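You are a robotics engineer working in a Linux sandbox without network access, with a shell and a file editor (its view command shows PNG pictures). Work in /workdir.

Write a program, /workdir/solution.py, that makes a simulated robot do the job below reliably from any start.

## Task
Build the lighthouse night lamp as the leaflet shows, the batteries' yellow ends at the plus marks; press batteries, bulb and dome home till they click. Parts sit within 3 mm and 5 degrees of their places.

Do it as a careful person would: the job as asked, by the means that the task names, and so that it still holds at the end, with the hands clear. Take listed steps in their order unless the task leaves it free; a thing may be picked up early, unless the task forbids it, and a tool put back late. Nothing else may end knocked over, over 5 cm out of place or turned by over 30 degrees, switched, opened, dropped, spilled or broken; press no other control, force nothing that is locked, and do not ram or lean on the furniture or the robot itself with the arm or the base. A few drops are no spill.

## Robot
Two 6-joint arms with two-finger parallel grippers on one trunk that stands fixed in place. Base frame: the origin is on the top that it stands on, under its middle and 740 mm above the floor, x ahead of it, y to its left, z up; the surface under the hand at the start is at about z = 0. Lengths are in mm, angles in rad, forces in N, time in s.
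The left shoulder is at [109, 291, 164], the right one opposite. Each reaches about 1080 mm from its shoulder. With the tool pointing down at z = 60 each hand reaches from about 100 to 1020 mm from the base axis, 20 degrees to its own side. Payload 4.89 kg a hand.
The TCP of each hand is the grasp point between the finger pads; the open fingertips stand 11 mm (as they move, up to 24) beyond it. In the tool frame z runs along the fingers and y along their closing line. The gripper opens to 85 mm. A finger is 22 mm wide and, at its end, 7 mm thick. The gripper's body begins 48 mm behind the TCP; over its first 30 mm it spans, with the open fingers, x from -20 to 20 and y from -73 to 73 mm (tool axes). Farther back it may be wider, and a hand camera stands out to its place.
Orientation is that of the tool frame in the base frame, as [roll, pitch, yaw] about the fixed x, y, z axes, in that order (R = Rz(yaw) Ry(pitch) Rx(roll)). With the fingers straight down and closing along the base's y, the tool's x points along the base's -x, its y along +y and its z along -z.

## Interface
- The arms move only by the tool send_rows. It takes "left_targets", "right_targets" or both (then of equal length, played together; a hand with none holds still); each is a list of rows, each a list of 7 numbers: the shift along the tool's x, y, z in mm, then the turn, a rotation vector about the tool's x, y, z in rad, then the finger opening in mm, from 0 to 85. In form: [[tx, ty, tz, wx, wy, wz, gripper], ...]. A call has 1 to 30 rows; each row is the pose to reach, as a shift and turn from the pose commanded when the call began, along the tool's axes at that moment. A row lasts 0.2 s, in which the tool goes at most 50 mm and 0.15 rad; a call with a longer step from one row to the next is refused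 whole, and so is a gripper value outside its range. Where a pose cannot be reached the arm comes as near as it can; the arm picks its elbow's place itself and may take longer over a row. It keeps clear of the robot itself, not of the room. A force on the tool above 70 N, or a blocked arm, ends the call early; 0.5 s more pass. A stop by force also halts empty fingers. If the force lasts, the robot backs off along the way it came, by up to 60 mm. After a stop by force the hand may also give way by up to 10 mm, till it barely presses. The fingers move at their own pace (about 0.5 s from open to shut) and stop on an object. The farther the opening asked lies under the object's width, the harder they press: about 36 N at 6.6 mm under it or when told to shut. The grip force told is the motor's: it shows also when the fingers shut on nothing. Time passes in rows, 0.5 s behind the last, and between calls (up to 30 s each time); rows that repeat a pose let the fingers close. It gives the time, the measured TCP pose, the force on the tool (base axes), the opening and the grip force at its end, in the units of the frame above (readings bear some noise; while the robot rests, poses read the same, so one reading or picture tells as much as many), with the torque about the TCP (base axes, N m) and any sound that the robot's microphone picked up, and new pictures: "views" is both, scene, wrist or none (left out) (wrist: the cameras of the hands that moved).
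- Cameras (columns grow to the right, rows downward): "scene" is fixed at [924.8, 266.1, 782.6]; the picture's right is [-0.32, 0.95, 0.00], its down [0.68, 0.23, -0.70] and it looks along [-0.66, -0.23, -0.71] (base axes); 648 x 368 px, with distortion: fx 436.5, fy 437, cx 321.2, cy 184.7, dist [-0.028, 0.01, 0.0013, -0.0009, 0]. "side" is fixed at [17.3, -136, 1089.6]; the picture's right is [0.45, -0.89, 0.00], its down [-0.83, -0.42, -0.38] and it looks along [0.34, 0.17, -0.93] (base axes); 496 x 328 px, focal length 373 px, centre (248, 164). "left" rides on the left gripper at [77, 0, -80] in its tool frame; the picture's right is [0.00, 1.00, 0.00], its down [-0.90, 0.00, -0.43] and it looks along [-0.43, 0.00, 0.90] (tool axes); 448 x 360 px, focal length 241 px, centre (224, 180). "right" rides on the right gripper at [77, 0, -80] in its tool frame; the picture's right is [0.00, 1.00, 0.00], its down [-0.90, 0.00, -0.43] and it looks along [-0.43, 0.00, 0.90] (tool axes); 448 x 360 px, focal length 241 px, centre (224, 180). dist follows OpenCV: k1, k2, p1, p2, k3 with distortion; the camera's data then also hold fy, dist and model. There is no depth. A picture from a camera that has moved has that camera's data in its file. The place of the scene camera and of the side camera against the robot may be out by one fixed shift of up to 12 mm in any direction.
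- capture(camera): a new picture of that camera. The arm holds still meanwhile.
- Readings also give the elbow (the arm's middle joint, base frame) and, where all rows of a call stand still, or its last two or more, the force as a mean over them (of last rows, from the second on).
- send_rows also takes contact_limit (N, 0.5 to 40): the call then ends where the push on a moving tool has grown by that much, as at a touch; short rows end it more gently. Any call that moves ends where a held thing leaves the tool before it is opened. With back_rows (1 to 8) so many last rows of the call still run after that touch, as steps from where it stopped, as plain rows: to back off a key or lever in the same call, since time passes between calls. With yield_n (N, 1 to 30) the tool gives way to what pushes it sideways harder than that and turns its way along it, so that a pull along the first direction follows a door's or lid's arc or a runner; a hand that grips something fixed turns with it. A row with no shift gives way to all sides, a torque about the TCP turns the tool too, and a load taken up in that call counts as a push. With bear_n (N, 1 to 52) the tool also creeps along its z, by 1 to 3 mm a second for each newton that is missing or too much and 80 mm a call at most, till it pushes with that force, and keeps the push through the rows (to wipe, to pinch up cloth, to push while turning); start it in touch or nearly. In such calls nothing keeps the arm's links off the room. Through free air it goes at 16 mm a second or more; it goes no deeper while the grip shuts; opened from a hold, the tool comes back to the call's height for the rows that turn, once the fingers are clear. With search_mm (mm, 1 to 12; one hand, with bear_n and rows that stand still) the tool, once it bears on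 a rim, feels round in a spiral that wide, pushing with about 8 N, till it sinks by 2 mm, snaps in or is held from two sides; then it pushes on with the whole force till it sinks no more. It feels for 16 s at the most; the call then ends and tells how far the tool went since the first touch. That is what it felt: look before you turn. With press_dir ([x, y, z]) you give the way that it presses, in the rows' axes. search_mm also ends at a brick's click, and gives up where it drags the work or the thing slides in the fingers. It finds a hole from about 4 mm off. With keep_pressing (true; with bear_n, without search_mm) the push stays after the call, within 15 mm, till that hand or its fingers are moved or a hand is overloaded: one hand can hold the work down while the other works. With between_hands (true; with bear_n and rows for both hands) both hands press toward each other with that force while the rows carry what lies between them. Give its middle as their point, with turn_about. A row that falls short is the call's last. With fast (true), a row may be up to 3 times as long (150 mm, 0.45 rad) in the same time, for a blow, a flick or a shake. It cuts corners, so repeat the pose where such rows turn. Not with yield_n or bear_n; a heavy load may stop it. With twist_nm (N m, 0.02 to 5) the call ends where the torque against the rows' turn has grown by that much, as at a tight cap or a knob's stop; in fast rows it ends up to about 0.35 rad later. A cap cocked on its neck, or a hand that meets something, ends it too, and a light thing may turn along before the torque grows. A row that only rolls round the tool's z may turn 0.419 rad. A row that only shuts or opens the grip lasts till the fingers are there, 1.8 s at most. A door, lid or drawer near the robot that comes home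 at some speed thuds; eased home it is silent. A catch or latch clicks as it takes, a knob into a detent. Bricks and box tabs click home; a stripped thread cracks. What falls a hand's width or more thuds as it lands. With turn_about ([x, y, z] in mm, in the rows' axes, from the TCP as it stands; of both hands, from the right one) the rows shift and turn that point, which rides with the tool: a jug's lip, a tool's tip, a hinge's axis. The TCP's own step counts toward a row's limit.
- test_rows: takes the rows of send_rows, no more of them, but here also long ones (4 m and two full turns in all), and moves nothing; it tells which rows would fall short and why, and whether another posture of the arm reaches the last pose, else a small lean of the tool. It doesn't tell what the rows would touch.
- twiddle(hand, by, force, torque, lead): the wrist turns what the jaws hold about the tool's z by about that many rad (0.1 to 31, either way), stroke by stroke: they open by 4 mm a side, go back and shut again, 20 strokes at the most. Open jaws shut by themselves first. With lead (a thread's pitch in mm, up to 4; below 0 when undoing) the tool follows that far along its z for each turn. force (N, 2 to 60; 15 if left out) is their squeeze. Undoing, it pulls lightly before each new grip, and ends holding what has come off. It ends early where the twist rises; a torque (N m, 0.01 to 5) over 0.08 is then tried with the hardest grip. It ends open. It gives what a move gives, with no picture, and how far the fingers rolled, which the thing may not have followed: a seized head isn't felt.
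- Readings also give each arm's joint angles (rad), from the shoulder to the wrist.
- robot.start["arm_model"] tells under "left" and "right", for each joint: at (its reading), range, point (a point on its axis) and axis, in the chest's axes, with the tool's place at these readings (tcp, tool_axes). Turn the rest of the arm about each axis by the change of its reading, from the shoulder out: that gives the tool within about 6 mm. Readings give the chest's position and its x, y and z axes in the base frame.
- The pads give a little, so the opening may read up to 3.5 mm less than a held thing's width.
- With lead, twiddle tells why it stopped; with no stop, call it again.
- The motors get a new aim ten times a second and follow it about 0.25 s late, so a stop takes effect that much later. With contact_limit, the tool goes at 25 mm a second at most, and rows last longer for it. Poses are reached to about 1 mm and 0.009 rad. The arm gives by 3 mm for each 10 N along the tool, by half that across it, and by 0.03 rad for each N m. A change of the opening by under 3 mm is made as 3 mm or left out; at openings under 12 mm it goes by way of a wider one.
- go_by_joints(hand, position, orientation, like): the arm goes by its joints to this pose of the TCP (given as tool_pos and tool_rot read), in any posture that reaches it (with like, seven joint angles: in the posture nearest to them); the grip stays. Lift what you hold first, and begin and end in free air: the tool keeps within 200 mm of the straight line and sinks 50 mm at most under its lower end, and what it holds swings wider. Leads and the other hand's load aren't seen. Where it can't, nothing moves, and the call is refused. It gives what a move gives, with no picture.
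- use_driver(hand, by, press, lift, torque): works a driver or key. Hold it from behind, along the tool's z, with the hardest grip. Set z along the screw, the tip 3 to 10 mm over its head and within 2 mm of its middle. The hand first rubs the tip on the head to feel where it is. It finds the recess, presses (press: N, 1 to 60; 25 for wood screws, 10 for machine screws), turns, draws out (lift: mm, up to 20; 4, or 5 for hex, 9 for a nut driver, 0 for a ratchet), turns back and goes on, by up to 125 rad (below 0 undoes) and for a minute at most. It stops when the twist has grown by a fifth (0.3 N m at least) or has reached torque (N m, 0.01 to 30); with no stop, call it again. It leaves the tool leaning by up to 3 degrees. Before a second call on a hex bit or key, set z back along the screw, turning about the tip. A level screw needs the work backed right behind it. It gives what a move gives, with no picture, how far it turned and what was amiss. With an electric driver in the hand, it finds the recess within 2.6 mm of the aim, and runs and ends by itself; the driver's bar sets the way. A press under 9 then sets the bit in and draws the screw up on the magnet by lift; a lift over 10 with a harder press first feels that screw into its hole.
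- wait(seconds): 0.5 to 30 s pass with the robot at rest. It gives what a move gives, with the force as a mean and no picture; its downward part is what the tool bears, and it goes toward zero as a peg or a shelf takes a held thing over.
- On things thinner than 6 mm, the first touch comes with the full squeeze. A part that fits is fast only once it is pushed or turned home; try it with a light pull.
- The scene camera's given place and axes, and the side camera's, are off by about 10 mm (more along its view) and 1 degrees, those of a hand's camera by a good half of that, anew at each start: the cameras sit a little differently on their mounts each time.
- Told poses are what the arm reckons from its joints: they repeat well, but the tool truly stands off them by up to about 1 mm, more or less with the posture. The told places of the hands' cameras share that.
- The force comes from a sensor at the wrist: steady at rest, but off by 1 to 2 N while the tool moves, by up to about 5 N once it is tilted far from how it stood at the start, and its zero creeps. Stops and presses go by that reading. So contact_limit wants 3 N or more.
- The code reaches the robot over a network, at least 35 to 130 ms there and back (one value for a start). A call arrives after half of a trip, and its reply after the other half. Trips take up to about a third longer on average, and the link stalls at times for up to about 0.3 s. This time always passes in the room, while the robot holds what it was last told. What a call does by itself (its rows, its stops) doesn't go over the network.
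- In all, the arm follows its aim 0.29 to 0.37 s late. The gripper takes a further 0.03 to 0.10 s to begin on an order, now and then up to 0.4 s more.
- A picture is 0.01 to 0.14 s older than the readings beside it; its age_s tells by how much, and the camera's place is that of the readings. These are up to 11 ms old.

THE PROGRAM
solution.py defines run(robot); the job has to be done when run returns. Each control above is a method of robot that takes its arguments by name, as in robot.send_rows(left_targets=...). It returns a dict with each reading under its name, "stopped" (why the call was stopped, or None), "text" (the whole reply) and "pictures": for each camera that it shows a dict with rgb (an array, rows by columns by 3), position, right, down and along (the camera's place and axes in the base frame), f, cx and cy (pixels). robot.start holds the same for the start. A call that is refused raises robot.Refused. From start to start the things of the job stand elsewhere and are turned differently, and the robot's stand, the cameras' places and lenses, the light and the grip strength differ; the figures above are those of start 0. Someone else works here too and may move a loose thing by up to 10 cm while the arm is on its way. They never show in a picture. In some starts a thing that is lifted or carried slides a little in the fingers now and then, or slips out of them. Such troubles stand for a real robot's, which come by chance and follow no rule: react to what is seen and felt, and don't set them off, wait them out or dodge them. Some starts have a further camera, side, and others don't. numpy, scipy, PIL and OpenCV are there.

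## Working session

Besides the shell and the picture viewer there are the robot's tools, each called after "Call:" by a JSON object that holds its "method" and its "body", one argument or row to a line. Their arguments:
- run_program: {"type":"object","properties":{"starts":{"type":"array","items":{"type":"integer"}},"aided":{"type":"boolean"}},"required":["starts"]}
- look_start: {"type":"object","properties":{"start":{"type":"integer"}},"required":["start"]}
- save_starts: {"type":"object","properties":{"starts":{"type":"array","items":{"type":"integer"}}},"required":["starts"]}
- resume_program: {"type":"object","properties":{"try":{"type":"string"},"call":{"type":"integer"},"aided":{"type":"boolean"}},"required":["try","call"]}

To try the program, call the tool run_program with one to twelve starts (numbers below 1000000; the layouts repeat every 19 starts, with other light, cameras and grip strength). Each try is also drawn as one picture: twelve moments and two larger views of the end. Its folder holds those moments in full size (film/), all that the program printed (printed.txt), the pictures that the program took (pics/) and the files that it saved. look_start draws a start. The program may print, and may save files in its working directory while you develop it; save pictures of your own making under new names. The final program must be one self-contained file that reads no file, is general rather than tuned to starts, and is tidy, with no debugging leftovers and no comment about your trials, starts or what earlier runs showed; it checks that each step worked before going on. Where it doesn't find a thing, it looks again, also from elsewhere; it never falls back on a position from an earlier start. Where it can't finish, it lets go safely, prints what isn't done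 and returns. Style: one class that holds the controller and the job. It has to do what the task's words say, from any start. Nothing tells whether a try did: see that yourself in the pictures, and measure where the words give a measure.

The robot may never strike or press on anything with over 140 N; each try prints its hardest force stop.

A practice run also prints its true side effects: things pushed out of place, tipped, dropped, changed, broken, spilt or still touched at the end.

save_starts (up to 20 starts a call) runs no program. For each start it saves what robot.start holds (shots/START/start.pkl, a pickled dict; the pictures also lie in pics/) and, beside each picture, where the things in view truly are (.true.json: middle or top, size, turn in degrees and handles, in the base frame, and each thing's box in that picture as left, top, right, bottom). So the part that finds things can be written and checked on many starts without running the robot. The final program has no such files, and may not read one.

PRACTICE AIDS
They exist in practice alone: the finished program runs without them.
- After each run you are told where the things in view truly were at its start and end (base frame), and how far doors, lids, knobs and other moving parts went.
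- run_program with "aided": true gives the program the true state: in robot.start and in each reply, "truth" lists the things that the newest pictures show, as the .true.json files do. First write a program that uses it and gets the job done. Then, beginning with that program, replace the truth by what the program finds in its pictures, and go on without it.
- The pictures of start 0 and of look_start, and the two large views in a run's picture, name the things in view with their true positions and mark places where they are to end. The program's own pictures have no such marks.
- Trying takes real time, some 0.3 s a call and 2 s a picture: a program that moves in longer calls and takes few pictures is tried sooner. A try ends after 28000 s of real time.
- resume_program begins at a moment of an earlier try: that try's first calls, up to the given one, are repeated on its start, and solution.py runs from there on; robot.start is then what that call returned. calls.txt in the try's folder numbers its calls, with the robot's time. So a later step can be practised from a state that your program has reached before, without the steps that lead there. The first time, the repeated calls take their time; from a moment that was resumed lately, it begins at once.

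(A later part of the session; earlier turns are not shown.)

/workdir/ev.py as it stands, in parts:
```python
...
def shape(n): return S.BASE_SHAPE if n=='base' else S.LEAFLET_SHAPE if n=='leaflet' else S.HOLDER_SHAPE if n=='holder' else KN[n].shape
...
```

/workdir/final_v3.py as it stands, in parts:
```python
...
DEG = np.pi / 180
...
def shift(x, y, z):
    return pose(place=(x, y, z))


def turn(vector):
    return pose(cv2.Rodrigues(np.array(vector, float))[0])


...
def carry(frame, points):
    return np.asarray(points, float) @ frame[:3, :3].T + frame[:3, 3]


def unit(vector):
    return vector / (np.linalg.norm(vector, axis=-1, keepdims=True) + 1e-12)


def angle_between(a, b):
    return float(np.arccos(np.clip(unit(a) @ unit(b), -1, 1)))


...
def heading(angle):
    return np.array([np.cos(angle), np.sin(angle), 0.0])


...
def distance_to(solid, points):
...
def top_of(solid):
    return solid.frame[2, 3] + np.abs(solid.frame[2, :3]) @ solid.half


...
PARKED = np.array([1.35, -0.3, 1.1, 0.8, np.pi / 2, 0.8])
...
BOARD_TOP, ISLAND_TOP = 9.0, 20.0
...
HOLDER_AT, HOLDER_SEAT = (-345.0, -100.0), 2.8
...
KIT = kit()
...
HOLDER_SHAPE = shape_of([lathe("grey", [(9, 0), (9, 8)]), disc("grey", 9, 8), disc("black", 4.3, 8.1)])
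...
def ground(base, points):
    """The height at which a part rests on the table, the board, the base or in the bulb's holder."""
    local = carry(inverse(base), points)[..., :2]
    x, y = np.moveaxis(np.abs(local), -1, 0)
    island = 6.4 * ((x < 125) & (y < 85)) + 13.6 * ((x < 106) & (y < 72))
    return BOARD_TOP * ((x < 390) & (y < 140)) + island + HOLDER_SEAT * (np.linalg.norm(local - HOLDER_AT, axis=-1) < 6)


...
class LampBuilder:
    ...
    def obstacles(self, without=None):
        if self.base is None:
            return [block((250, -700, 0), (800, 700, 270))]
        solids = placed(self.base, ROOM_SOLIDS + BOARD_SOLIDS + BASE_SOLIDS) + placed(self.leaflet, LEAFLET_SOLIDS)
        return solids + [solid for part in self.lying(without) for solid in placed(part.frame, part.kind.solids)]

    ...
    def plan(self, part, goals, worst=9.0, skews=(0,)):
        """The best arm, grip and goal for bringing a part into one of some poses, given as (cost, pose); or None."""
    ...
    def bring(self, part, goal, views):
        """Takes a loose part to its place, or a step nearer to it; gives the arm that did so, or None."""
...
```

```bash
cd /workdir; cat src/50_looking.py; cat dev.py | head -120; ls *.py /tmp/*.py
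```

```text
# ---------------------------------------------------------------------------- the job

SURE, LIKELY, POSSIBLE, FAINT = 0.6, 0.42, 0.33, 0.2
LOOKOUTS = np.array([(390, -370, 10), (170, -170, 10), (230, 380, 10)])
HOVER, BACK = 45.0, 55.0
# Where a part is tried round its seat: toward the camera, in which way the pictures tell least, and along the closing line.
PROBES = sorted(((0.9 * column + 0.45 * (row % 2), 0.78 * row) for column in range(-4, 5) for row in range(-2, 3)),
                key=lambda probe: np.hypot(probe[0] - 0.4, 1.5 * probe[1]))[:24]


class LampBuilder:
    """Finds the kit's parts with the hand cameras and puts the lamp together."""

    def __init__(self, robot):
        self.robot, self.reading = robot, robot.start
        self.opening = {side: OPEN for side in SIDES}
        self.gain = {side: np.ones(3, np.float32) for side in SIDES}
        self.lens = {}
        for side in SIDES:
            shot = robot.start["pictures"][side]
            camera = pose(np.column_stack([shot["right"], shot["down"], shot["along"]]), shot["position"])
            self.lens[side] = inverse(self.tool(side)) @ pose(Rotation.from_matrix(camera[:3, :3]).as_matrix(), camera[:3, 3])
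        self.base = self.leaflet = self.holder = self.held = None
        self.parts = [Record(kind=kind, shape=kind.shape, frame=None, rest=None, place=None, near=None, pointed=0 * Z,
                             staged=False, doubtful=False, clicked=False, presses=0, attempts=0)
                      for kind in KIT for _ in kind.places]
        self.shunned, self.heard_click, self.attempts, self.bumps = [], False, 0, 0
        self.dev_init() #DEV

    # ------------------------------------------------------------------------ what is where

    def lying(self, without=None):
        """The parts whose places are known and that no hand holds."""
        return [part for part in self.parts
                if part.frame is not None and part is not without and not (self.held and self.held.part is part)]

    def known(self, without=None):
        """The things that may hide others."""
        fixed = [Record(shape=BASE_SHAPE, frame=self.base), Record(shape=LEAFLET_SHAPE, frame=self.leaflet)]
        return fixed + self.lying(without)

    def obstacles(self, without=None):
        if self.base is None:
            return [block((250, -700, 0), (800, 700, 270))]
        solids = placed(self.base, ROOM_SOLIDS + BOARD_SOLIDS + BASE_SOLIDS) + placed(self.leaflet, LEAFLET_SOLIDS)
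        return solids + [solid for part in self.lying(without) for solid in placed(part.frame, part.kind.solids)]

    def load(self, side):
        """What a hand holds, as balls in the tool frame."""
        if not self.held or self.held.side != side:
            return np.zeros((0, 4))
        points = carry(self.held.local, self.held.part.kind.skin[::3, :3])
        return np.column_stack([points, np.ones(len(points))])

    # ------------------------------------------------------------------------ looking

    def picture(self, side):
        """A view from a hand's camera, with the parts of the robot that may stand in it."""
        self.send(side, [self.tool(side)], views="wrist")
        shot, tool, hand = self.reading["pictures"][side], self.tool(side), hand_balls(self.width(side))
        hand = hand[(hand[:, 0] < 30) & (hand[:, 2] > -110)]
        balls = [MAST, self.body_balls(OTHER[side]), self.body_balls(side)[:np.sum(LINK_OF < 4)],
                 np.column_stack([carry(tool, hand[:, :3]), hand[:, 3] + 1.2])]
        balls += [beads(SHOULDER * flip * [1, 1, 0], SHOULDER * flip, 7, 70) for flip in MIRROR.values()]
        image = cv2.GaussianBlur(shot["rgb"].astype(np.float32), (0, 0), 0.6) * self.gain[side]
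        view = Record(image=image, side=side, tool=tool, camera=tool @ self.lens[side], focal=shot["f"], #DEV
                      middle=np.array([shot["cx"], shot["cy"]]) - 0.5, balls=np.vstack(balls), fields={}, carried=[]) #DEV
        self.dev_view(view, shot) #DEV
        return view #DEV
        return Record(image=image, side=side, tool=tool, camera=tool @ self.lens[side], focal=shot["f"],
                      middle=np.array([shot["cx"], shot["cy"]]) - 0.5, balls=np.vstack(balls), fields={}, carried=[])

    def get_bearings(self, side):
        """Finds the base, and with it how one hand's camera sits and what it takes for grey; gives the views."""
        views, rough = [], None
        for y in (0, 220, -220):
            views += filter(None, [self.look_at((300, y, 20), 400, 75 * DEG, sides=[side], screens=False)])
            rough = find_base(views) if views else None
            if rough is not None:
                break
        if rough is None:
            raise RuntimeError("the lamp's base is nowhere to be seen")
        if self.base is None:
            self.base, self.leaflet = rough, find_leaflet(views, rough).frame
        for azimuth, distance, elevation in ((180, 215, 65), (90, 235, 60), (270, 190, 75)):
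            views.append(self.look_at(carry(rough, 16 * Z), distance, elevation * DEG, sides=[side], azimuth=azimuth * DEG))
        for spot in LOOKOUTS:
            views.append(self.look_at(spot * MIRROR[side], 330, 78 * DEG, sides=[side], screens=False))
        views = list(filter(None, views))
        self.base, self.lens[side] = mount_camera(BASE_SHAPE, rough, views, self.lens[side], [], [20, 20, 0.1])
        if judge(BASE_SHAPE, self.base, views, []).score < LIKELY:
            raise RuntimeError(f"the {side} hand's camera does not show the base clearly")
        rock = carry(self.base, [(x, y, ISLAND_TOP) for x in range(-30, 0, 5) for y in range(-40, 60, 8)])
        grey = np.median(np.vstack([pixels_at(view.image, project(view, carry(inverse(view.camera), rock))[None])[0]
                                    for view in showing(views, rock.mean(0), 40, [])]), 0)
        self.gain[side] = np.float32(grey.mean() / grey)
        for view in views:
            view.image *= self.gain[side]
        return views

    def identify(self, views, least, tumbled=False, **region):
        """Looks for the parts whose places are not known; tells whether all are known now."""
        for kind in KIT:
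            missing = [part for part in self.parts if part.kind is kind and part.frame is None]
            rests = kind.rests if tumbled else [kind.rests[k] for k in kind.usual]
            found = candidates(kind, views, self.base, self.known(), rests, len(missing), **region) if missing else []
            for candidate in found:
                if missing and candidate.score >= least and self.has_room(kind, candidate.frame):
                    part = missing.pop()
                    up = toppling(self.base, candidate.frame[:3, 3]) + 4 * part.pointed
                    part.frame, part.rest = way_up(kind, candidate.frame, up), None
                    self.dev_part('found', part, candidate) #DEV
        return all(part.frame is not None for part in self.parts)

    def has_room(self, kind, frame, without=None):
        """Whether a part could be in a pose; of built parts, which nest, only its middle has to keep out."""
        middle = carry(frame, kind.centre)
        taken = any(overlap(kind, frame, part.kind, part.frame) if part.place is None else
                    part.kind.name not in ("bulb", "house") and contains(part.kind, part.frame, middle)
                    for part in self.lying(without))
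        return on_table(self.base, middle) and not taken

    def comb(self, views):
        """Looks over the whole table from nearer, till all parts are known."""
        rows = [[(x, y, 10) for y in range(-480, 481, 160)][::1 - 2 * (k % 2)] for k, x in enumerate((140, 300, 450))]
        for spot in itertools.chain(*rows):
            view = self.look_at(spot, 240, 72 * DEG, screens=False)
            if view:
                views.append(view)
                if self.identify([view], SURE, tumbled=True):
                    return True
        return self.identify(views, LIKELY, tumbled=True)

    def survey(self):
        """Finds the base, the leaflet and all parts."""
        for side in SIDES:
            self.line(side, shift(0, 0, max(0, 380 - self.tool(side)[2, 3])) @ self.tool(side), 42)
        views, first = self.get_bearings("left"), self.base
        views += self.get_bearings("right")
        self.base = blend(first, self.base, 0.5)
        self.leaflet, place = find_leaflet(views, self.base).frame, shift(*HOLDER_AT, 0)
        seen = showing(views, (self.base @ place)[:3, 3], 9, self.known(), 4)
        found = fit(HOLDER_SHAPE, self.base @ place, seen, [], [3, 3, 1e-3, 1e-4, 1e-4, 1e-4], (4, 3, 2))
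        self.say('holder', round(found.score, 2), len(seen), (inverse(self.base) @ found.frame)[:3, 3].round(1), self.base[:3, 3].round(1), round(np.degrees(yaw_of(self.base)), 2)) #DEV
        self.holder = Record(shape=HOLDER_SHAPE, frame=found.frame, place=inverse(self.base) @ found.frame)
        return self.identify(views, SURE) or self.identify(views, LIKELY) or self.comb(views)

    def seek(self, part, near):
        """Finds a part that is no longer where it was."""
        part.pointed = 0 * Z if part.frame is None else part.frame[:3, 2]
        part.frame, views = None, []
        region = dict(low=np.maximum(near[:2] - 190, WORK_LOW), high=np.minimum(near[:2] + 190, WORK_HIGH))
        for elevation in (78, 62, 62):
            view = self.look_at((near[0], near[1], 15), 290, elevation * DEG, unlike=views, screens=False)
            views += [view] if view else []
            if view and self.identify(views, SURE if len(views) < 3 else LIKELY, tumbled=True, **region):
                return
        if not self.comb(views) and part.frame is None:
            raise RuntimeError(f"the {part.kind.name} is nowhere to be seen")

    def refit(self, part, views, thorough, least=LIKELY):
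        """Brings a loose part's pose up to date; tells whether the views show it about there."""
        kind, others = part.kind, self.known(part)
        starts = [part.frame]
        if thorough:
            starts.append(spot_fit(kind, carry(part.frame, kind.centre), views, self.base, others, kind.rests, 12).frame)
            starts += [end_over_end(kind, start) for start in starts if kind.name == "bulb"]
        found = max((settle(kind, start, views, self.base, others) for start in starts),
                    key=lambda f: credit(kind, f, views, self.base, others) + self.has_room(kind, f.frame, part))
        self.dev_part('refit' if thorough else '', part, found, views) #DEV
        if found.score < least or not self.has_room(kind, found.frame, part):
            return False
        part.frame, part.rest = way_up(kind, found.frame, part.frame[:3, 2]), found.rest
        return True

    def locate(self, part):
        """Finds exactly how a loose part and its neighbours lie now; gives the views of it.

        Glare and shadow depend on where a camera stands, so each further look is taken from elsewhere.
        """
        in_vain = []
        for least in (LIKELY, LIKELY, LIKELY, POSSIBLE, POSSIBLE, POSSIBLE):
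            if part.frame is None:
                self.seek(part, self.base[:3, 3] if part.near is None else part.near)
            middle, views = carry(part.frame, part.kind.centre), []
            # A small part needs a third view; and after a failure, other views may show what these have missed.
            for elevation in (64, 48, 55)[:2 + (part.kind.name == "bulb" or part.attempts > 3)]:
                views += filter(None, [self.look_at(middle, 110 + 0.9 * part.kind.size.max(), elevation * DEG,
                                                    unlike=views + in_vain, without=part)])
            if views and self.refit(part, views, True, least):
                if self.check_neighbours(part, views):
                    return views
            else:
                in_vain += views
                self.seek(part, middle)
        raise RuntimeError(f"the {part.kind.name} cannot be made out")

    def check_neighbours(self, part, views):
        """Follows up the loose parts near one; tells whether they all were where they were thought to be."""
        for other in self.lying(part):
            middle = carry(other.frame, other.kind.centre)
            if other.place is None and np.linalg.norm(middle - part.frame[:3, 3]) < 150:
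                seen = showing(views, middle, 0.4 * other.kind.size.max(), self.known(other))
                if seen and judge(other.shape, other.frame, seen, self.known(other)).shown > 0.8 \
                        and not (self.refit(other, seen, False) or self.refit(other, seen, True)):
                    self.seek(other, middle)
                    return np.linalg.norm(carry(other.frame, other.kind.centre) - middle) < 10
        return True

    NM = {'battery': 'lamp battery', 'house': 'keeper house', 'roof': 'house roof', 'tree': 'poplar tree', 'gallery': 'lantern gallery', 'bulb': 'lantern bulb', 'tube': 'lantern tube', 'dome': 'lantern dome'}

    def dev_init(self):
        self.views, self.events, self.truth, self.calls = [], [], [], 0
        np.set_printoptions(suppress=True, linewidth=200)
        self.logf = open('dev.txt', 'w')
    def say(self, *words):
        print(f"{self.reading['clock']:.0f}s v{len(self.views) - 1}", *words, file=self.logf, flush=True)
    def sound(self):
        import re
        return re.findall(r'(?i)[^\n]*(?:sound|click|thud|crack|hear)[^\n]*', self.reading['text'])
    def dev_call(self, side, options):
        self.calls += 1
        if self.reading['stopped'] and not options.get('contact_limit', 9) < 5 or self.sound():
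            self.say('  STOP/SOUND', side, options, (self.reading['stopped'] or '')[:150], self.sound())
    def dev_view(self, view, shot):
        view.number = len(self.views); self.truth = self.reading.get('truth', self.truth)
        self.views.append(dict(png=cv2.imencode('.png', shot['rgb'])[1], side=view.side, tool=view.tool, focal=view.focal, middle=view.middle, balls=view.balls.astype(np.float32), truth=self.truth, clock=self.reading['clock'], width=self.width(view.side)))
    def dev_truth(self, kind, frame):
        name, mid = self.NM.get(kind.name, kind.name.replace(' ring', ' tower ring')), carry(frame, [0, 0, max(top_of(s) for s in kind.solids) / 2])
        ts = [t for t in self.truth if t['name'] == name]
        if not ts: return ''
        t = min(ts, key=lambda t: np.linalg.norm(mid - t['centre']))
        return f"T{t['centre']} err{(mid - t['centre']).round(1)} tilt {t['tilt']} yaw {t['yaw']}"
    def dev_event(self, what, kind, frame, views, others, **more):
        self.events.append(dict(what=what, kind=kind, frame=frame, views=[v.number for v in views], others=[(getattr(o, 'kind', None) and o.kind.name or ('base' if o.shape is BASE_SHAPE else 'leaflet'), o.frame) for o in others], **more))
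    def dev_part(self, what, part, found, views=()):
        if not what and found.score > LIKELY: return
        f = found.frame
        self.dev_event(what, part.kind.name, f, views, self.known(part), start=part.frame)
        self.say(what or 'neighbour', part.kind.name, f"sc {found.score:.2f} sh {found.shown:.1f} rest {getattr(found, 'rest', '-')}", carry(f, part.kind.centre).round(1), 'd', (carry(f, part.kind.centre) - carry(part.frame, part.kind.centre)).round(1), f"tilt {np.degrees(np.arccos(np.clip(f[2, 2], -1, 1))):.1f} yaw {np.degrees(yaw_of(f)):.1f}", self.dev_truth(part.kind, f))
    def dev_short(self, side, poses, answer):
        k = int(re.search(r'row (\d+)', answer).group(1)) - 1; sc = self.scene(side, parked=False); o = []
        for t in poses[max(k - 1, 0):k + 1]:
            q = joints_for(side, t); o += [None] if q is None else [q.round(3).tolist(), clearance(side, q, self.width(side), sc)[0].round(1)]
        self.say('SHORT', side, k, o, self.joints(OTHER[side]).round(2), answer[answer.find('(row'):][:90])
    def dev_final(self):
        for az in (180, 100, 260):
            v = self.look_at(carry(self.base, (-30, 0, 110)), 230, 40 * DEG, azimuth=az * DEG, screens=False)
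            if v: self.say('final', [(p.kind.name[:8], round(j.score, 2), round(j.shown, 1)) for p in self.parts for j in [judge(p.shape, p.frame, [v], self.known(p))] if j.shown > .2])
        for az in (180, 90):
            v = self.look_at(carry(self.base, (*TOWER_AT, 165)), 130, 30 * DEG, azimuth=az * DEG, screens=False)
    def dev_hold(self, f, view):
        kind, old = self.held.part.kind, self.held.gripped
        self.dev_event('hold', kind.name, f.frame, [view], [], start=view.tool @ old)
        self.say('  hold', 'SLID' if f.slid else '', f"sc {f.score:.2f} sh {f.shown:.2f} {(carry(inverse(view.tool) @ f.frame, kind.centre) - carry(old, kind.centre)).round(1)} {np.degrees(turn_between(inverse(old), inverse(f.frame) @ view.tool)).round()} w {self.width(view.side)}", self.dev_truth(kind, f.frame))
    def dev_work(self):
        try:
            self.work()
        finally:
            self.dev_end()
    def dev_aim(self, below, found, nominal, views, others):
        self.dev_event('aim', below.kind.name if hasattr(below, 'kind') else 'base' if below.shape is BASE_SHAPE else 'holder', found.frame, views, others, start=nominal)
        self.say('  aim', f"sc {found.score:.2f} sh {found.shown:.2f}", (found.frame - nominal)[:3, 3].round(2), round(np.degrees(wrap(yaw_of(found.frame) - yaw_of(nominal))), 2))
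    def dev_plan(self, part, plan, direct):
        if plan is None: return self.say('plan', part.kind.name, None)
        pick, put = part.frame @ plan.grip.local, plan.goal @ plan.grip.local
        self.say('plan', part.kind.name, 'direct' if direct else f'stage {plan.goal[:3, 3].round()}', plan.side, f"cost {plan.cost:.2f} w {plan.grip.width}/{plan.opening:.0f} skew {plan.grip.skew} lean {np.degrees(np.arccos(min(1, -pick[2, 2]))):.0f}/{np.degrees(np.arccos(min(1, -put[2, 2]))):.0f}", plan.grip.local[:3, 3].round(1))
    def dev_end(self):
        import pickle, time
        pickle.dump(dict(views=self.views, events=self.events, lens=self.lens, gain=self.gain, base=self.base, leaflet=self.leaflet), open('log.pkl', 'wb'))
        print('clock', round(self.reading['clock']), 'cpu', round(time.process_time()), 'calls', self.calls, 'views', len(self.views))
/tmp/aimsheet.py
/tmp/g.py
/tmp/g416.py
/tmp/k.py
/tmp/n2.py
/tmp/near.py
/tmp/o416.py
/tmp/s416.py
/tmp/s530.py
/tmp/t.py
/tmp/tailsheet.py
/tmp/yaw.py
/tmp/yaw2.py
/tmp/yaw3.py
/tmp/yaw4.py
cal0.py
dev.py
ed.py
ev.py
explore.py
final_v1.py
final_v2.py
final_v3.py
fitbase.py
fitparts.py
gaps.py
holds.py
kin0.py
lib0.py
mk.py
mk0.py
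mock.py
rect.py
sheet.py
solution.py
tb.py
th.py
tmp.py
tmp2.py
tp.py
ts.py
tz.py
vlib.py
x1.py
x_416.py
x_col.py
x_flip.py
x_res.py
x_twist.py
```

```bash
cd /workdir; cat > deadends.py <<'E'
"""offline: does the planning loop get every kind from every rest to its place?"""
import sys, importlib.util, time, numpy as np
spec = importlib.util.spec_from_file_location('S', sys.argv[1]); S = importlib.util.module_from_spec(spec); spec.loader.exec_module(S)
from types import SimpleNamespace
globals().update({k: v for k, v in vars(S).items() if not k.startswith('__')})
class B(LampBuilder):
    def __init__(self, y0):
        self.base = shift(335, y0, 9) @ turn(Z * -np.pi / 2)
        self.leaflet = self.base @ shift(47, 163, -BOARD_TOP) @ turn(Z * np.pi / 2) @ turn(Y * 26.5 * DEG)
        hp = shift(*HOLDER_AT, 0)
        self.holder = Record(shape=HOLDER_SHAPE, frame=self.base @ hp, place=hp)
        self.held = None; self.shunned = []
        self.parts = [Record(kind=kind, shape=kind.shape, frame=None, rest=None, place=None, near=None, pointed=0 * Z, staged=False, doubtful=False, clicked=False, presses=0, attempts=0) for kind in KIT for _ in kind.places]
    def joints(self, side): return PARKED
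    def width(self, side): return 85
    def say(self, *a): pass
    def dev_plan(self, *a): pass
    def take(self, part, plan, views): self.p = plan; return True
    def seat(self, part, plan, goal): self.done = True; return True
    def stage(self, plan):
        part = self.cur
        r = min(range(len(part.kind.rests)), key=lambda k: angle_between(part.kind.rests[k][2, :3], plan.goal[2, :3]))
        g = plan.goal
        want = g[:3, :3] @ part.kind.rests[r][2, :3]
        ax = np.cross(want, Z); a = angle_between(want, Z)
        if a > 0.02:
            m = carry(g, part.kind.centre); g = shift(*m) @ turn(unit(ax) * a) @ shift(*-m) @ g
            g = shift(0, 0, ground(self.base, m) - carry(g, part.shape.points)[:, 2].min()) @ g
        part.frame, part.rest = g, r; return True
rng = np.random.default_rng(int(sys.argv[3]) if len(sys.argv) > 3 else 0)
N = int(sys.argv[4]) if len(sys.argv) > 4 else 4
places = [place for kind in KIT for place in kind.places]
seen = set()
for idx in range(len(places)):
    b = B(0); kind = b.parts[idx].kind
    if kind.name in seen or (sys.argv[2] != 'all' and kind.name not in sys.argv[2].split(',')): continue
    seen.add(kind.name)
    for r, rest in enumerate(kind.rests):
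        out = []; t0 = time.time()
        for n in range(N):
            b = B(rng.choice([-80, -30, 20, 70]))
            for part, place in list(zip(b.parts, places))[:idx]: part.place, part.frame = place, b.base @ place
            part = b.cur = b.parts[idx]
            while True:
                p = np.array([rng.uniform(170, 480), rng.uniform(-430, 430), 0]); p[2] = ground(b.base, p)
                if p[2] <= 9 and min(distance_to(s, p[None] + 12 * Z)[0] for s in b.obstacles(part) if top_of(s) > 10) > 0.5 * kind.size.max() + 8: break
            part.frame, part.rest = shift(*p) @ turn(Z * rng.uniform(0, 6.28)) @ rest, r
            b.done, seq = False, []
            for part.attempts in range(1, 9):
                if b.bring(part, b.base @ places[idx], []) is None: seq.append('X'); break
                seq.append(f"{np.degrees(np.arccos(np.clip(b.p.goal[2,2],-1,1))):.0f}({b.p.cost:.1f})")
                if b.done: break
            out.append(('' if b.done else f'FAIL{p.round()[:2]} ') + '>'.join(seq))
        print(kind.name, f"rest {r} ({np.degrees(np.arccos(np.clip(rest[2,2],-1,1))):.0f})", f"{time.time()-t0:.0f}s", ' | '.join(out), flush=True)
E
(timeout 560 python3 deadends.py final_v3.py battery,house,roof,tree,dome 0 4 > /tmp/de1.txt 2>&1 &) ; timeout 560 python3 deadends.py final_v3.py "widest ring,narrowest ring,gallery,bulb,tube" 0 4 > /tmp/de2.txt 2>&1; sleep 5; cat /tmp/de1.txt /tmp/de2.txt
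```

```text
battery rest 0 (0) 197s 90(6.1)>90(6.1)>90(1.0) | 90(5.9)>90(5.9)>90(5.9)>90(1.0) | 90(5.9)>90(5.9)>90(5.9)>90(1.0) | 90(6.0)>90(5.9)>90(5.9)>90(0.9)
battery rest 1 (90) 163s 90(1.0) | FAIL[ 179. -323.] 90(3.3)>90(6.1)>90(6.1)>90(6.1)>90(6.1)>90(6.1)>90(6.1)>90(6.1) | 90(1.7)>90(5.9)>90(1.0) | 90(1.0)
battery rest 2 (180) 152s 90(5.8)>90(5.9)>90(1.0) | 90(5.7)>90(0.9) | 90(5.9)>90(5.8)>90(5.8)>90(1.0) | 90(5.9)>90(5.8)>90(1.0)
house rest 0 (0) 0s 0(0.2) | 0(0.2) | 0(0.2) | 0(0.3)
house rest 1 (90) 1s 0(4.7)>0(0.2) | 0(4.8)>0(0.2) | 0(4.8)>0(0.2) | 0(4.7)>0(0.2)
house rest 2 (90) 3s 0(4.6)>0(0.2) | 0(4.6)>0(0.2) | 0(4.6)>0(0.2) | 90(0.4)>0(4.5)>0(0.2)
house rest 3 (180) 4s 90(6.3)>0(0.2) | 90(6.5)>0(4.6)>0(0.2) | 90(4.9)>0(4.6)>0(0.2) | 90(5.1)>0(4.7)>0(0.2)
roof rest 0 (0) 0s 0(0.3) | 0(0.3) | 0(0.2) | 0(0.2)
roof rest 1 (90) 1s 0(4.9)>0(0.2) | 0(4.7)>0(0.2) | 0(4.8)>0(0.2) | 0(4.8)>0(0.2)
roof rest 2 (124) 17s FAIL[467. 366.] X | FAIL[ 437. -217.] X | FAIL[ 392. -286.] X | FAIL[ 349. -263.] X
tree rest 0 (0) 2s 0(0.2) | 0(0.2) | 0(0.2) | 0(0.2)
widest ring rest 0 (0) 2s 0(0.3) | 0(0.4) | 0(0.3) | 0(0.7)
widest ring rest 1 (94) 42s 0(5.3)>0(0.3) | FAIL[ 179. -323.] 94(0.8)>94(4.6)>94(4.6)>94(4.6)>94(4.6)>94(4.6)>94(4.6)>94(4.6) | 0(5.3)>0(0.4) | FAIL[ 291. -314.] 94(0.5)>94(4.3)>94(4.3)>94(4.3)>94(4.3)>94(4.3)>94(4.3)>94(4.3)
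widest ring rest 2 (180) 36s 94(4.2)>94(4.2)>94(4.2)>0(5.3)>0(0.4) | FAIL[ 347. -153.] 94(4.2)>94(4.1)>94(4.1)>94(4.1)>94(4.1)>94(4.1)>94(4.1)>94(4.1) | 94(4.3)>94(4.3)>94(4.3)>94(4.3)>0(5.4)>0(0.3) | 94(4.3)>94(4.3)>94(4.3)>94(4.3)>0(5.4)>0(0.4)
narrowest ring rest 0 (0) 5s 0(1.1) | 0(0.4) | 0(0.4) | 0(0.4)
narrowest ring rest 1 (94) 14s 0(5.4)>0(0.4) | 94(0.7)>94(4.7)>94(4.6)>94(4.7)>94(4.6)>0(5.4)>0(0.4) | 0(5.4)>0(0.4) | 0(5.3)>0(0.4)
narrowest ring rest 2 (180) 23s 94(4.1)>94(4.1)>0(5.3)>0(0.4) | FAIL[458. 402.] 94(4.2)>94(4.2)>94(4.2)>94(4.2)>94(4.2)>94(4.2)>94(4.2)>94(4.2) | FAIL[474. 393.] 94(4.2)>94(4.1)>94(4.1)>94(4.1)>94(4.1)>94(4.1)>94(4.1)>94(4.1) | FAIL[472. 335.] 94(4.3)>94(4.2)>94(4.2)>94(4.2)>94(4.2)>94(4.2)>94(4.2)>94(4.2)
gallery rest 0 (0) 122s 0(0.4) | 0(0.4) | 0(0.4) | FAIL[ 191. -134.] X
gallery rest 1 (90) 17s 0(5.4)>0(0.3) | 90(0.2)>0(0.4) | 0(5.2)>0(0.4) | 0(5.7)>0(0.4)
gallery rest 2 (180) 182s 90(5.7)>0(5.2)>0(0.4) | FAIL[194. 131.] X | 90(5.7)>0(0.4) | FAIL[ 188. -103.] X
bulb rest 0 (0) 9s 0(0.6) | 0(0.6) | 0(0.6) | 0(0.6)
bulb rest 1 (90) 26s 90(1.4)>0(0.6) | 0(6.2)>0(1.1) | 0(6.3)>0(1.1) | 90(1.4)>0(0.6)
tube rest 0 (0) 7s 0(0.5) | 0(0.5) | 0(0.6) | 0(0.5)
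tube rest 1 (90) 9s 0(4.9)>0(0.5) | 0(5.1)>0(0.5) | 0(6.3)>0(0.5) | 0(4.7)>0(0.5)
```

```bash
cd /workdir; python3 - <<'E'
s=open('deadends.py').read()
s=s.replace("""        r = min(range(len(part.kind.rests)), key=lambda k: angle_between(part.kind.rests[k][2, :3], plan.goal[2, :3]))
        g = plan.goal
""","""        g = plan.goal
        forms = [g @ turn(Z * a * DEG) for a in (range(0, 360, 360 // part.kind.folds) if part.kind.folds in (1, 2) else range(0, 360, 1))]
        r, g = min(((k, f) for k in range(len(part.kind.rests)) for f in forms), key=lambda kf: angle_between(part.kind.rests[kf[0]][2, :3], kf[1][2, :3]))
""")
s=s.replace("if p[2] <= 9 and","if p[2] <= 9 and all(ground(b.base, p + 0.6 * kind.size.max() * heading(a)) == p[2] for a in range(6)) and")
open('deadends.py','w').write(s)
E
(timeout 560 python3 deadends.py final_v3.py battery,dome,tree,roof 0 4 > /tmp/de1.txt 2>&1 &) ; timeout 560 python3 deadends.py final_v3.py "widest ring,narrowest ring,gallery,tube" 0 5 > /tmp/de2.txt 2>&1; sleep 5; cat /tmp/de1.txt /tmp/de2.txt
```

```text
battery rest 0 (0) 67s 90(6.1)>90(1.0) | 90(5.9)>90(1.0) | 90(5.9)>90(1.0) | 90(5.8)>90(1.0)
battery rest 1 (90) 1s 90(1.2) | 90(1.1) | 90(1.1) | 90(1.2)
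battery rest 2 (180) 73s 90(5.8)>90(0.9) | 90(5.8)>90(0.9) | 90(5.8)>90(1.0) | 90(5.8)>90(1.0)
roof rest 0 (0) 0s 0(0.3) | 0(0.2) | 0(0.3) | 0(0.3)
roof rest 1 (90) 3s 90(1.1)>0(4.7)>0(0.2) | 0(4.9)>0(0.2) | 0(4.8)>0(0.2) | 90(1.2)>0(4.8)>0(0.2)
roof rest 2 (124) 16s FAIL[402. 310.] X | FAIL[ 392. -286.] X | FAIL[ 269. -269.] X | FAIL[357. 398.] X
tree rest 0 (0) 1s 0(0.2) | 0(0.2) | 0(0.2) | 0(0.2)
tree rest 1 (90) 4s 0(5.3)>0(0.2) | 0(5.2)>0(0.2) | 0(5.2)>0(0.2) | 0(5.3)>0(0.2)
dome rest 0 (0) 8s 0(0.8) | 0(0.8) | 0(0.8) | 0(0.8)
dome rest 1 (137) 24s FAIL[ 279. -283.] 137(0.3)>137(0.2)>137(0.2)>137(0.2)>137(0.2)>137(0.2)>137(0.2)>137(0.2) | FAIL[ 352. -320.] 137(0.4)>137(0.2)>137(0.2)>137(0.2)>137(0.2)>137(0.2)>137(0.2)>137(0.2) | FAIL[ 449. -356.] 137(0.6)>137(0.4)>137(0.4)>137(0.4)>137(0.4)>137(0.4)>137(0.4)>137(0.4) | FAIL[ 272. -279.] 137(0.4)>137(0.2)>137(0.2)>137(0.2)>137(0.2)>137(0.2)>137(0.2)>137(0.2)
widest ring rest 0 (0) 3s 0(0.3) | 0(0.4) | 0(0.3) | 0(0.3) | 0(0.4)
widest ring rest 1 (94) 14s 0(5.3)>0(0.3) | 0(5.3)>0(0.3) | 0(5.4)>0(0.3) | 94(0.3)>0(5.2)>0(0.3) | 0(5.2)>0(0.3)
widest ring rest 2 (180) 19s 94(4.3)>0(5.4)>0(0.3) | 94(4.2)>0(5.7)>0(0.3) | 94(4.1)>0(5.2)>0(0.3) | 94(4.2)>0(5.4)>0(0.3) | 94(4.3)>0(5.3)>0(0.3)
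narrowest ring rest 0 (0) 3s 0(0.4) | 0(0.4) | 0(0.3) | 0(0.4) | 0(0.5)
narrowest ring rest 1 (94) 8s 0(5.5)>0(0.4) | 0(5.3)>0(0.5) | 0(5.4)>0(0.4) | 0(5.5)>0(0.4) | 0(5.5)>0(0.4)
narrowest ring rest 2 (180) 11s 94(4.2)>0(5.4)>0(0.4) | 94(4.3)>0(5.4)>0(0.4) | 94(4.3)>0(5.4)>0(0.4) | 94(4.2)>0(5.3)>0(0.4) | 94(4.2)>0(5.3)>0(0.4)
gallery rest 0 (0) 4s 0(0.4) | 0(0.4) | 0(0.4) | 0(0.4) | 0(0.4)
gallery rest 1 (90) 11s 0(5.3)>0(0.4) | 0(5.2)>0(0.4) | 0(5.2)>0(0.4) | 0(5.2)>0(0.4) | 0(5.3)>0(0.4)
gallery rest 2 (180) 66s 90(6.2)>0(5.7)>0(0.4) | 90(5.9)>0(5.2)>0(0.4) | 90(5.9)>0(5.3)>0(0.4) | 90(6.1)>0(5.2)>0(0.4) | 90(5.8)>0(5.3)>0(0.3)
tube rest 0 (0) 9s 0(0.5) | 0(0.5) | 0(0.5) | 0(0.6) | 0(0.5)
tube rest 1 (90) 35s 0(4.8)>0(0.5) | 0(5.1)>0(0.5) | 0(4.8)>0(0.5) | 0(4.8)>0(0.5) | 90(0.2)>0(4.7)>0(0.5)
tube rest 2 (180) 74s 90(5.0)>0(4.8)>0(0.5) | 90(5.7)>0(4.8)>0(0.5) | 90(5.5)>0(4.8)>0(0.5) | 90(5.0)>0(4.7)>0(0.5) | 90(5.0)>0(4.8)>0(0.5)
```

```bash
cd /workdir; cat src/45_search.py; grep -n "def settle" -A40 src/*.py | head -5
```

```text
# ---------------------------------------------------------------------------- finding things

WORK_LOW, WORK_HIGH = np.array([-20.0, -640.0]), np.array([640.0, 640.0])


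def ground(base, points):
    """The height at which a part rests on the table, the board, the base or in the bulb's holder."""
    local = carry(inverse(base), points)[..., :2]
    x, y = np.moveaxis(np.abs(local), -1, 0)
    island = 6.4 * ((x < 125) & (y < 85)) + 13.6 * ((x < 106) & (y < 72))
    return BOARD_TOP * ((x < 390) & (y < 140)) + island + HOLDER_SEAT * (np.linalg.norm(local - HOLDER_AT, axis=-1) < 6)


def on_table(base, points):
    local = carry(inverse(base), points)
    return (np.abs(local[..., 0]) < 545) & (np.abs(local[..., 1] + 20) < 330)


def covered(view, things):
    """Which pixels of a picture some things cover."""
    mask = np.zeros(view.image.shape[:2], np.uint8)
    for thing in things:
        corners = carry(inverse(view.camera) @ thing.frame, thing.shape.points)
        for first, last in thing.shape.spans:
            ahead = corners[first:last][corners[first:last, 2] > 5]
            if len(ahead) > 2:
                cv2.fillConvexPoly(mask, cv2.convexHull(np.clip(project(view, ahead), -9999, 9999).astype(np.int32)), 1)
    return mask


def spots(kind, view, base, others, low=WORK_LOW, high=WORK_HIGH):
    """Places where a view shows a patch of a kind's colour and about its size, as (strength, place)."""
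    hidden, balls = covered(view, others), carry(inverse(view.camera), view.balls[:, :3])
    for pixel, depth, radius in zip(project(view, balls), balls[:, 2], view.balls[:, 3]):
        if depth > 1.5 * radius:
            cv2.circle(hidden, np.clip(pixel, -9999, 9999).astype(int).tolist(), int(radius * view.focal / depth), 1, -1)
    free, board = cv2.dilate(hidden, np.ones((5, 5))) == 0, covered(view, [Record(shape=BOARD_SHAPE, frame=base)]) > 0
    like = likeness(kind.colour, cv2.blur(view.image, (2, 2))).astype(np.float32)
    usual = np.zeros_like(like)
    for top in (board, ~board):
        usual[top] = np.median(like[top & free]) if (top & free).any() else 0
    patches = np.clip(like - cv2.dilate(usual, np.ones((5, 5))) - 0.6, 0, 4) * ramp(like) * free
    cell, girth = 3.0, np.median(kind.size)
    grid = np.stack(np.meshgrid(np.arange(low[0], high[0], cell), np.arange(low[1], high[1], cell), [0.0]), -1)[:, :, 0]
    grid[..., 2] = (min(girth, kind.size[2]) + BOARD_TOP) / 2
    seen = carry(inverse(view.camera), grid)
    places = project(view, seen.reshape(-1, 3)).reshape(*grid.shape[:2], 2)
    inside = np.all((places > 0) & (places < view.image.shape[1::-1]), axis=-1) & (seen[..., 2] > 40) & on_table(base, grid)
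    patches = pixels_at(patches, places) * inside
    patches -= cv2.morphologyEx(patches, cv2.MORPH_OPEN, np.ones((int(1.6 * girth / cell + 4),) * 2))
    response = cv2.GaussianBlur(patches, (0, 0), 0.38 * girth / cell)
    peaks = (response == cv2.dilate(response, np.ones((int(0.6 * girth / cell + 2),) * 2))) & (response > 0.25) & inside
    return list(zip(response[peaks] * np.minimum(1, 420 / seen[peaks][:, 2]), grid[peaks]))


def showing(views, point, radius, others, most=3):
    """The views that show most of a ball, and from nearest."""
    probes, ranked = point + radius * np.array([0 * X, X, -X, Y, -Y, Z / 2]), []
    for view in views:
        seen = carry(inverse(view.camera), probes)
        pixels = project(view, seen)
        good = (seen[:, 2] > 40) & np.all((pixels > 4) & (pixels < np.array(view.image.shape[1::-1]) - 4), axis=1)
        share = np.mean(good & ~screened(view, probes, others)) if good.any() else 0
        if share >= 0.5:
            ranked.append((np.linalg.norm(seen[0]) / share ** 2, view))
    ranked.sort(key=lambda entry: entry[0])
    return [view for cost, view in ranked[:most] if cost < 1.8 * ranked[0][0]]


def scale_of(view, point):
    """How many pixels a mm spans at a point."""
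    return view.focal / max(carry(inverse(view.camera), point)[2], 40)


def slope_field(view, colour, blur):
    """For each pixel, the direction in which a picture grows more like a colour."""
    if (colour, blur) not in view.fields:
        like = cv2.GaussianBlur(likeness(colour, view.image).astype(np.float32), (0, 0), 0.8 * blur)
        slope = np.dstack(np.gradient(like)[::-1]) * blur
        near = ramp(cv2.dilate(like, np.ones((4 * blur + 1,) * 2)) + 0.5)
        view.fields[colour, blur] = slope * (near / np.sqrt((slope ** 2).sum(-1) + 0.1))[..., None]
    return view.fields[colour, blur]


def sweep(shape, frame, views, spread):
    """Slides a shape over the level to where its edges suit the pictures best: (merit, pose)."""
    scales = [scale_of(view, carry(frame, shape.middle)) for view in views]
    steps = np.linspace(-spread, spread, 2 * int(spread * min(max(scales), 0.9) / 2) + 3)
    moves = np.array([(x, y, 0) for x in steps for y in steps])
    merits = np.zeros(len(moves))
    for view, scale in zip(views, scales):
        edges = outline(shape, frame, view, [], 6)
        for colour in set(edges.inner) - {"grey", "brown"} if edges else ():
            chosen = (edges.inner == colour) & (edges.outer != colour)
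            if chosen.any():
                seen = carry(inverse(view.camera) @ frame, edges.points[chosen]) + (moves @ view.camera[:3, :3])[:, None]
                places = project(view, seen.reshape(-1, 3)).reshape(len(moves), -1, 2)
                slopes = pixels_at(slope_field(view, colour, int(scale / 0.9 + 0.6) or 1), places)
                inward = -edges.normals[chosen] * edges.weights[chosen, None] * edges.share / edges.weights.sum()
                merits += np.einsum("mpk,pk->m", slopes, inward)
    return merits.max(), shift(*moves[merits.argmax()]) @ frame


def guesses(kind, point, base, rests):
    """Poses in which a part may lie about a point: at rest on the level, or leaning off the board's edge."""
    local, size = carry(inverse(base), point), kind.size.max()
    beyond = np.abs(local[:2]) - (390, 140)
    levels = set(ground(base, point + 12 * np.array([X, -X, Y, -Y])))
    edges = np.flatnonzero((beyond > -12) & (beyond < 0.6 * size) & (beyond[::-1] < 15))
    for rest in rests:
        upright = abs(rest[2, 2]) > 0.99
        span = 360 if not upright else 360 / kind.folds if kind.folds else 1
        for angle in np.arange(0, span, 12 if size > 70 else 18):
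            lying = turn(Z * angle * DEG) @ rest
            yield from (shift(point[0], point[1], level) @ lying for level in levels)
            for k, lean in itertools.product(edges, (0.22,) if size > 45 else (0.25, 0.5)):
                axis, height = np.cross(Z, base[:3, k] * np.sign(local[k])), carry(rest, kind.centre)[2]
                yield shift(point[0], point[1], height + 5) @ turn(axis * lean) @ shift(0, 0, -height) @ lying


def spot_fit(kind, point, views, base, others, rests, spread):
    """The best pose of a part near a point."""
    swept = sorted((sweep(kind.shape, guess, views[:2], spread) for guess in guesses(kind, point, base, rests)),
                   key=lambda entry: -entry[0])
    wide = 5 * max(0.8, scale_of(views[0], point))
    return max((fit(kind.shape, frame, views, others, [4, 4, 1.5, 0.07, 0.07, 0.2], (wide, 0.6 * wide, 2, 2))
                for _, frame in swept[:4]), key=lambda found: found.score)


def candidates(kind, views, base, others, rests, wanted, **region):
    """Poses in which the views may show parts of some kind, the best first."""
    size, found, tried = kind.size.max(), [], []
    for _, point in sorted((s for view in views for s in spots(kind, view, base, others, **region)), key=lambda s: -s[0]):
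        sure = [carry(f.frame, kind.centre) for f in found if f.score > 0.62 and f.shown > 0.9]
        if len(sure) >= wanted or len(tried) >= 45:
            break
        chosen = showing(views, point, 0.4 * size, others)
        if chosen and all(np.linalg.norm((point - other)[:2]) > 4 + 0.2 * size for other in tried + sure):
            tried.append(point)
            found.append(spot_fit(kind, point, chosen, base, others, rests, 8 + 0.25 * size))
            found = [f for f in found if not any(g.score > f.score and overlap(kind, f.frame, kind, g.frame) for g in found)]
    return sorted(found, key=lambda f: -f.score)


def contains(kind, frame, points):
    """Whether any of some points lies inside a part."""
    return min(distance_to(solid, points).min() for solid in placed(frame, kind.solids)) < 0


def overlap(kind, frame, other, other_frame):
    """Whether two parts could not both be where they are thought to be."""
    return contains(other, other_frame, carry(frame, np.vstack([kind.centre, (kind.centre + kind.skin[::7, :3]) / 2])))


def settle(kind, frame, views, base, others, spread=3.0):
    """Fits a part that lies loose; if it may be at rest on the level, it is taken to be so (rest tells how)."""
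    wide = max(3.0, 1.5 * spread * scale_of(views[0], frame[:3, 3]))
    free = fit(kind.shape, frame, views, others, [spread, spread, 2, 0.15, 0.15, 0.2], (wide, 0.6 * wide, 3, 2, 2))
    middle = carry(free.frame, kind.centre)
    level = ground(base, middle)
    free.rest = None
    # The pictures tell little about how a small round part leans.
    lean, margin = (14 * DEG, 0.2) if kind.size.max() < 30 else (8 * DEG, 0.07)
    for number, rest in enumerate(kind.rests):
        if kind.folds in (0, 4) and number:
            spun = free.frame @ turn(Z * (np.arctan2(*free.frame[2, 1::-1]) - np.arctan2(*rest[2, 1::-1]))) \
                if abs(rest[2, 2]) < 0.99 else free.frame
        else:
            spun = max((free.frame @ turn(Z * np.pi * k) for k in range(1 + (kind.folds == 2))),
                       key=lambda f: f[2, :3] @ rest[2, :3])
        height = level + carry(rest, kind.centre)[2]
        if angle_between(spun[2, :3], rest[2, :3]) < lean and abs(middle[2] - height) < 4:
            flat = shift(middle[0], middle[1], height) @ swing(spun[:3, :3] @ rest[2, :3], Z) @ shift(*-middle) @ spun
            found = fit(kind.shape, flat, views, others, [3, 3, 1e-3, 1e-4, 1e-4, 0.2], (3, 2, 2))
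            if found.score > free.score - margin:
                found.rest = number
                return found
            if angle_between(spun[2, :3], rest[2, :3]) < 4 * DEG and abs(middle[2] - height) < 2.2:
                free.rest = number
    return free


def credit(kind, found, views, base, others):
    """How far a fit of a loose part is to be believed: by its edges, its colours and the way it lies."""
    points = carry(found.frame, kind.shape.points)
    sunk = -min(points[:, 2].min(), distance_to(placed(base, BOARD_SOLIDS)[0], points).min())
    looks = found.score + 0.3 * colouring(kind.shape, found.frame, views, others)
    return looks * min(1, found.shown) + 0.04 * (found.rest is not None) - 0.04 * max(0, sunk - 1.5)


def end_over_end(kind, frame):
    return frame @ shift(0, 0, kind.size[2]) @ turn(Y * np.pi)


def way_up(kind, frame, up):
    """A pose with its top end toward some direction, if the part looks the same from both ends."""
    return end_over_end(kind, frame) if kind.name == "tube" and frame[:3, 2] @ up < 0 else frame


def toppling(base, point):
    """Where the top of a thing points that stands, or has fallen off the nearest edge of the board."""
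    local = carry(inverse(base), point)[:2]
    edge = np.argmax(np.abs(local) - (390, 140))
    return 2 * Z + base[:3, edge] * np.sign(local[edge])


def fit_in_hand(kind, frame, view):
    """Fits a held part: as it was gripped, else slid along the fingers, else tipped between them."""
    axes, middle = view.tool[:3, :3], carry(frame, kind.centre)
    roll = 0.08 if kind.folds == 4 and abs(axes[:, 2] @ frame[:3, 2]) > 0.95 else 0.01
    best = Record(**vars(fit(kind.shape, frame, [view], [], [0.5, 0.3, 0.6, 0.01, 0.015, roll], (4, 3, 2), axes)), slid=False)
    for enough, margin, step, tilts, slack in ((0.72, 0.1, 2, (0,), [0.3, 0.3, 1.5, 0.01, 0.01, roll]),
                                               (0.48, 0.25, 4, (0, 0.15, -0.15, 0.3, -0.3), [1, 0.3, 2, 0.01, 0.08, roll])):
        if best.score < enough:
            starts = [shift(*(middle + axes[:, 2] * along)) @ turn(axes[:, 1] * tilt) @ shift(*-middle) @ frame
                      for along in range(-12, 13, step) for tilt in tilts]
            found = max((fit(kind.shape, start, [view], [], slack, (4, 3, 2), axes) for start in starts),
                        key=lambda f: f.score - 0.012 * np.linalg.norm(carry(f.frame, kind.centre) - middle))
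            if found.score > best.score + margin:
                best = Record(**vars(found), slid=True)
    return best


def misfit(kind, frame, goal):
    """How far a part is from a pose: aside, above, and in angle."""
    way = carry(frame, kind.centre) - carry(goal, kind.centre)
    angle = angle_between(frame[:3, 2], goal[:3, 2])
    if kind.folds:
        angle = max(angle, abs(wrap(yaw_of(inverse(goal) @ frame), 2 * np.pi / kind.folds)))
    return Record(aside=np.hypot(way[0], way[1]), above=way[2], angle=angle)


def find_base(views):
    """The base's pose from the plate's blue, or None."""
    points = []
    for view in views:
        rows, columns = np.nonzero(cv2.erode(np.uint8(likeness("blue", view.image) > 2.2), np.ones((2, 2))))
        rays = np.column_stack([(np.column_stack([columns, rows]) - view.middle) / view.focal, np.ones(len(rows))])
        rays = rays @ view.camera[:3, :3].T
        points.append(view.camera[:3, 3] + rays * ((BOARD_TOP + 6.4 - view.camera[2, 3]) / np.minimum(rays[:, 2:], -0.1)))
    bins = [np.arange(a, b, 4.0) for a, b in zip(WORK_LOW[::-1], WORK_HIGH[::-1])]
    blue = np.float32(np.histogram2d(*np.vstack(points)[:, 1::-1].T, bins)[0] > 0)
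    best = (0, None)
    for yaw in np.arange(0, 180, 4) * DEG:
        stencil = np.stack(np.meshgrid(*[np.arange(-160, 161, 4.0)] * 2, [0]), -1)[:, :, 0] @ turn(Z * yaw)[:3, :3]
        plate = (np.abs(stencil[..., 0]) < 125) & (np.abs(stencil[..., 1]) < 85)
        land = (np.abs(stencil[..., 0]) < 95) & (np.abs(stencil[..., 1]) < 62)
        merits = cv2.filter2D(blue, -1, np.float32(plate * 1.3 - land * 2.0 - 0.3), borderType=cv2.BORDER_CONSTANT)
        row, column = np.unravel_index(merits.argmax(), merits.shape)
        if merits.max() > best[0]:
            best = (merits.max(), shift(*(WORK_LOW + 4.0 * np.array([column, row]) + 2), BOARD_TOP) @ turn(Z * yaw))
    if best[0] < 120:
        return None
    found = [fit(BASE_SHAPE, best[1] @ turn(Z * flip), views, [], [15, 15, 12, 0.03, 0.03, 0.06], (12, 8, 5, 3, 2))
             for flip in (0, np.pi)]
    frame = max(found, key=lambda f: f.score).frame
    return shift(frame[0, 3], frame[1, 3], BOARD_TOP) @ turn(Z * yaw_of(frame))


def find_leaflet(views, base):
    """The pose of the leaflet, which stands behind the board and leans back."""
    guess = base @ shift(0, 169, -BOARD_TOP) @ turn(Z * np.pi / 2) @ turn(Y * 26.5 * DEG)
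    sheet = shape_of([slab("white", (0, 2), (-210, 210), (0, 297))])
    tried = [fit(sheet, shift(*base[:3, 0] * aside) @ guess, views, [], [12, 25, 0.1, 0.003, 0.003, 0.04], (14, 9, 5, 3, 2))
             for aside in range(-75, 76, 25)]
    return max(tried, key=lambda found: found.score)
src/45_search.py:157:def settle(kind, frame, views, base, others, spread=3.0):
src/45_search.py-158-    """Fits a part that lies loose; if it may be at rest on the level, it is taken to be so (rest tells how)."""
src/45_search.py-159-    wide = max(3.0, 1.5 * spread * scale_of(views[0], frame[:3, 3]))
src/45_search.py-160-    free = fit(kind.shape, frame, views, others, [spread, spread, 2, 0.15, 0.15, 0.2], (wide, 0.6 * wide, 3, 2, 2))
src/45_search.py-161-    middle = carry(free.frame, kind.centre)
```

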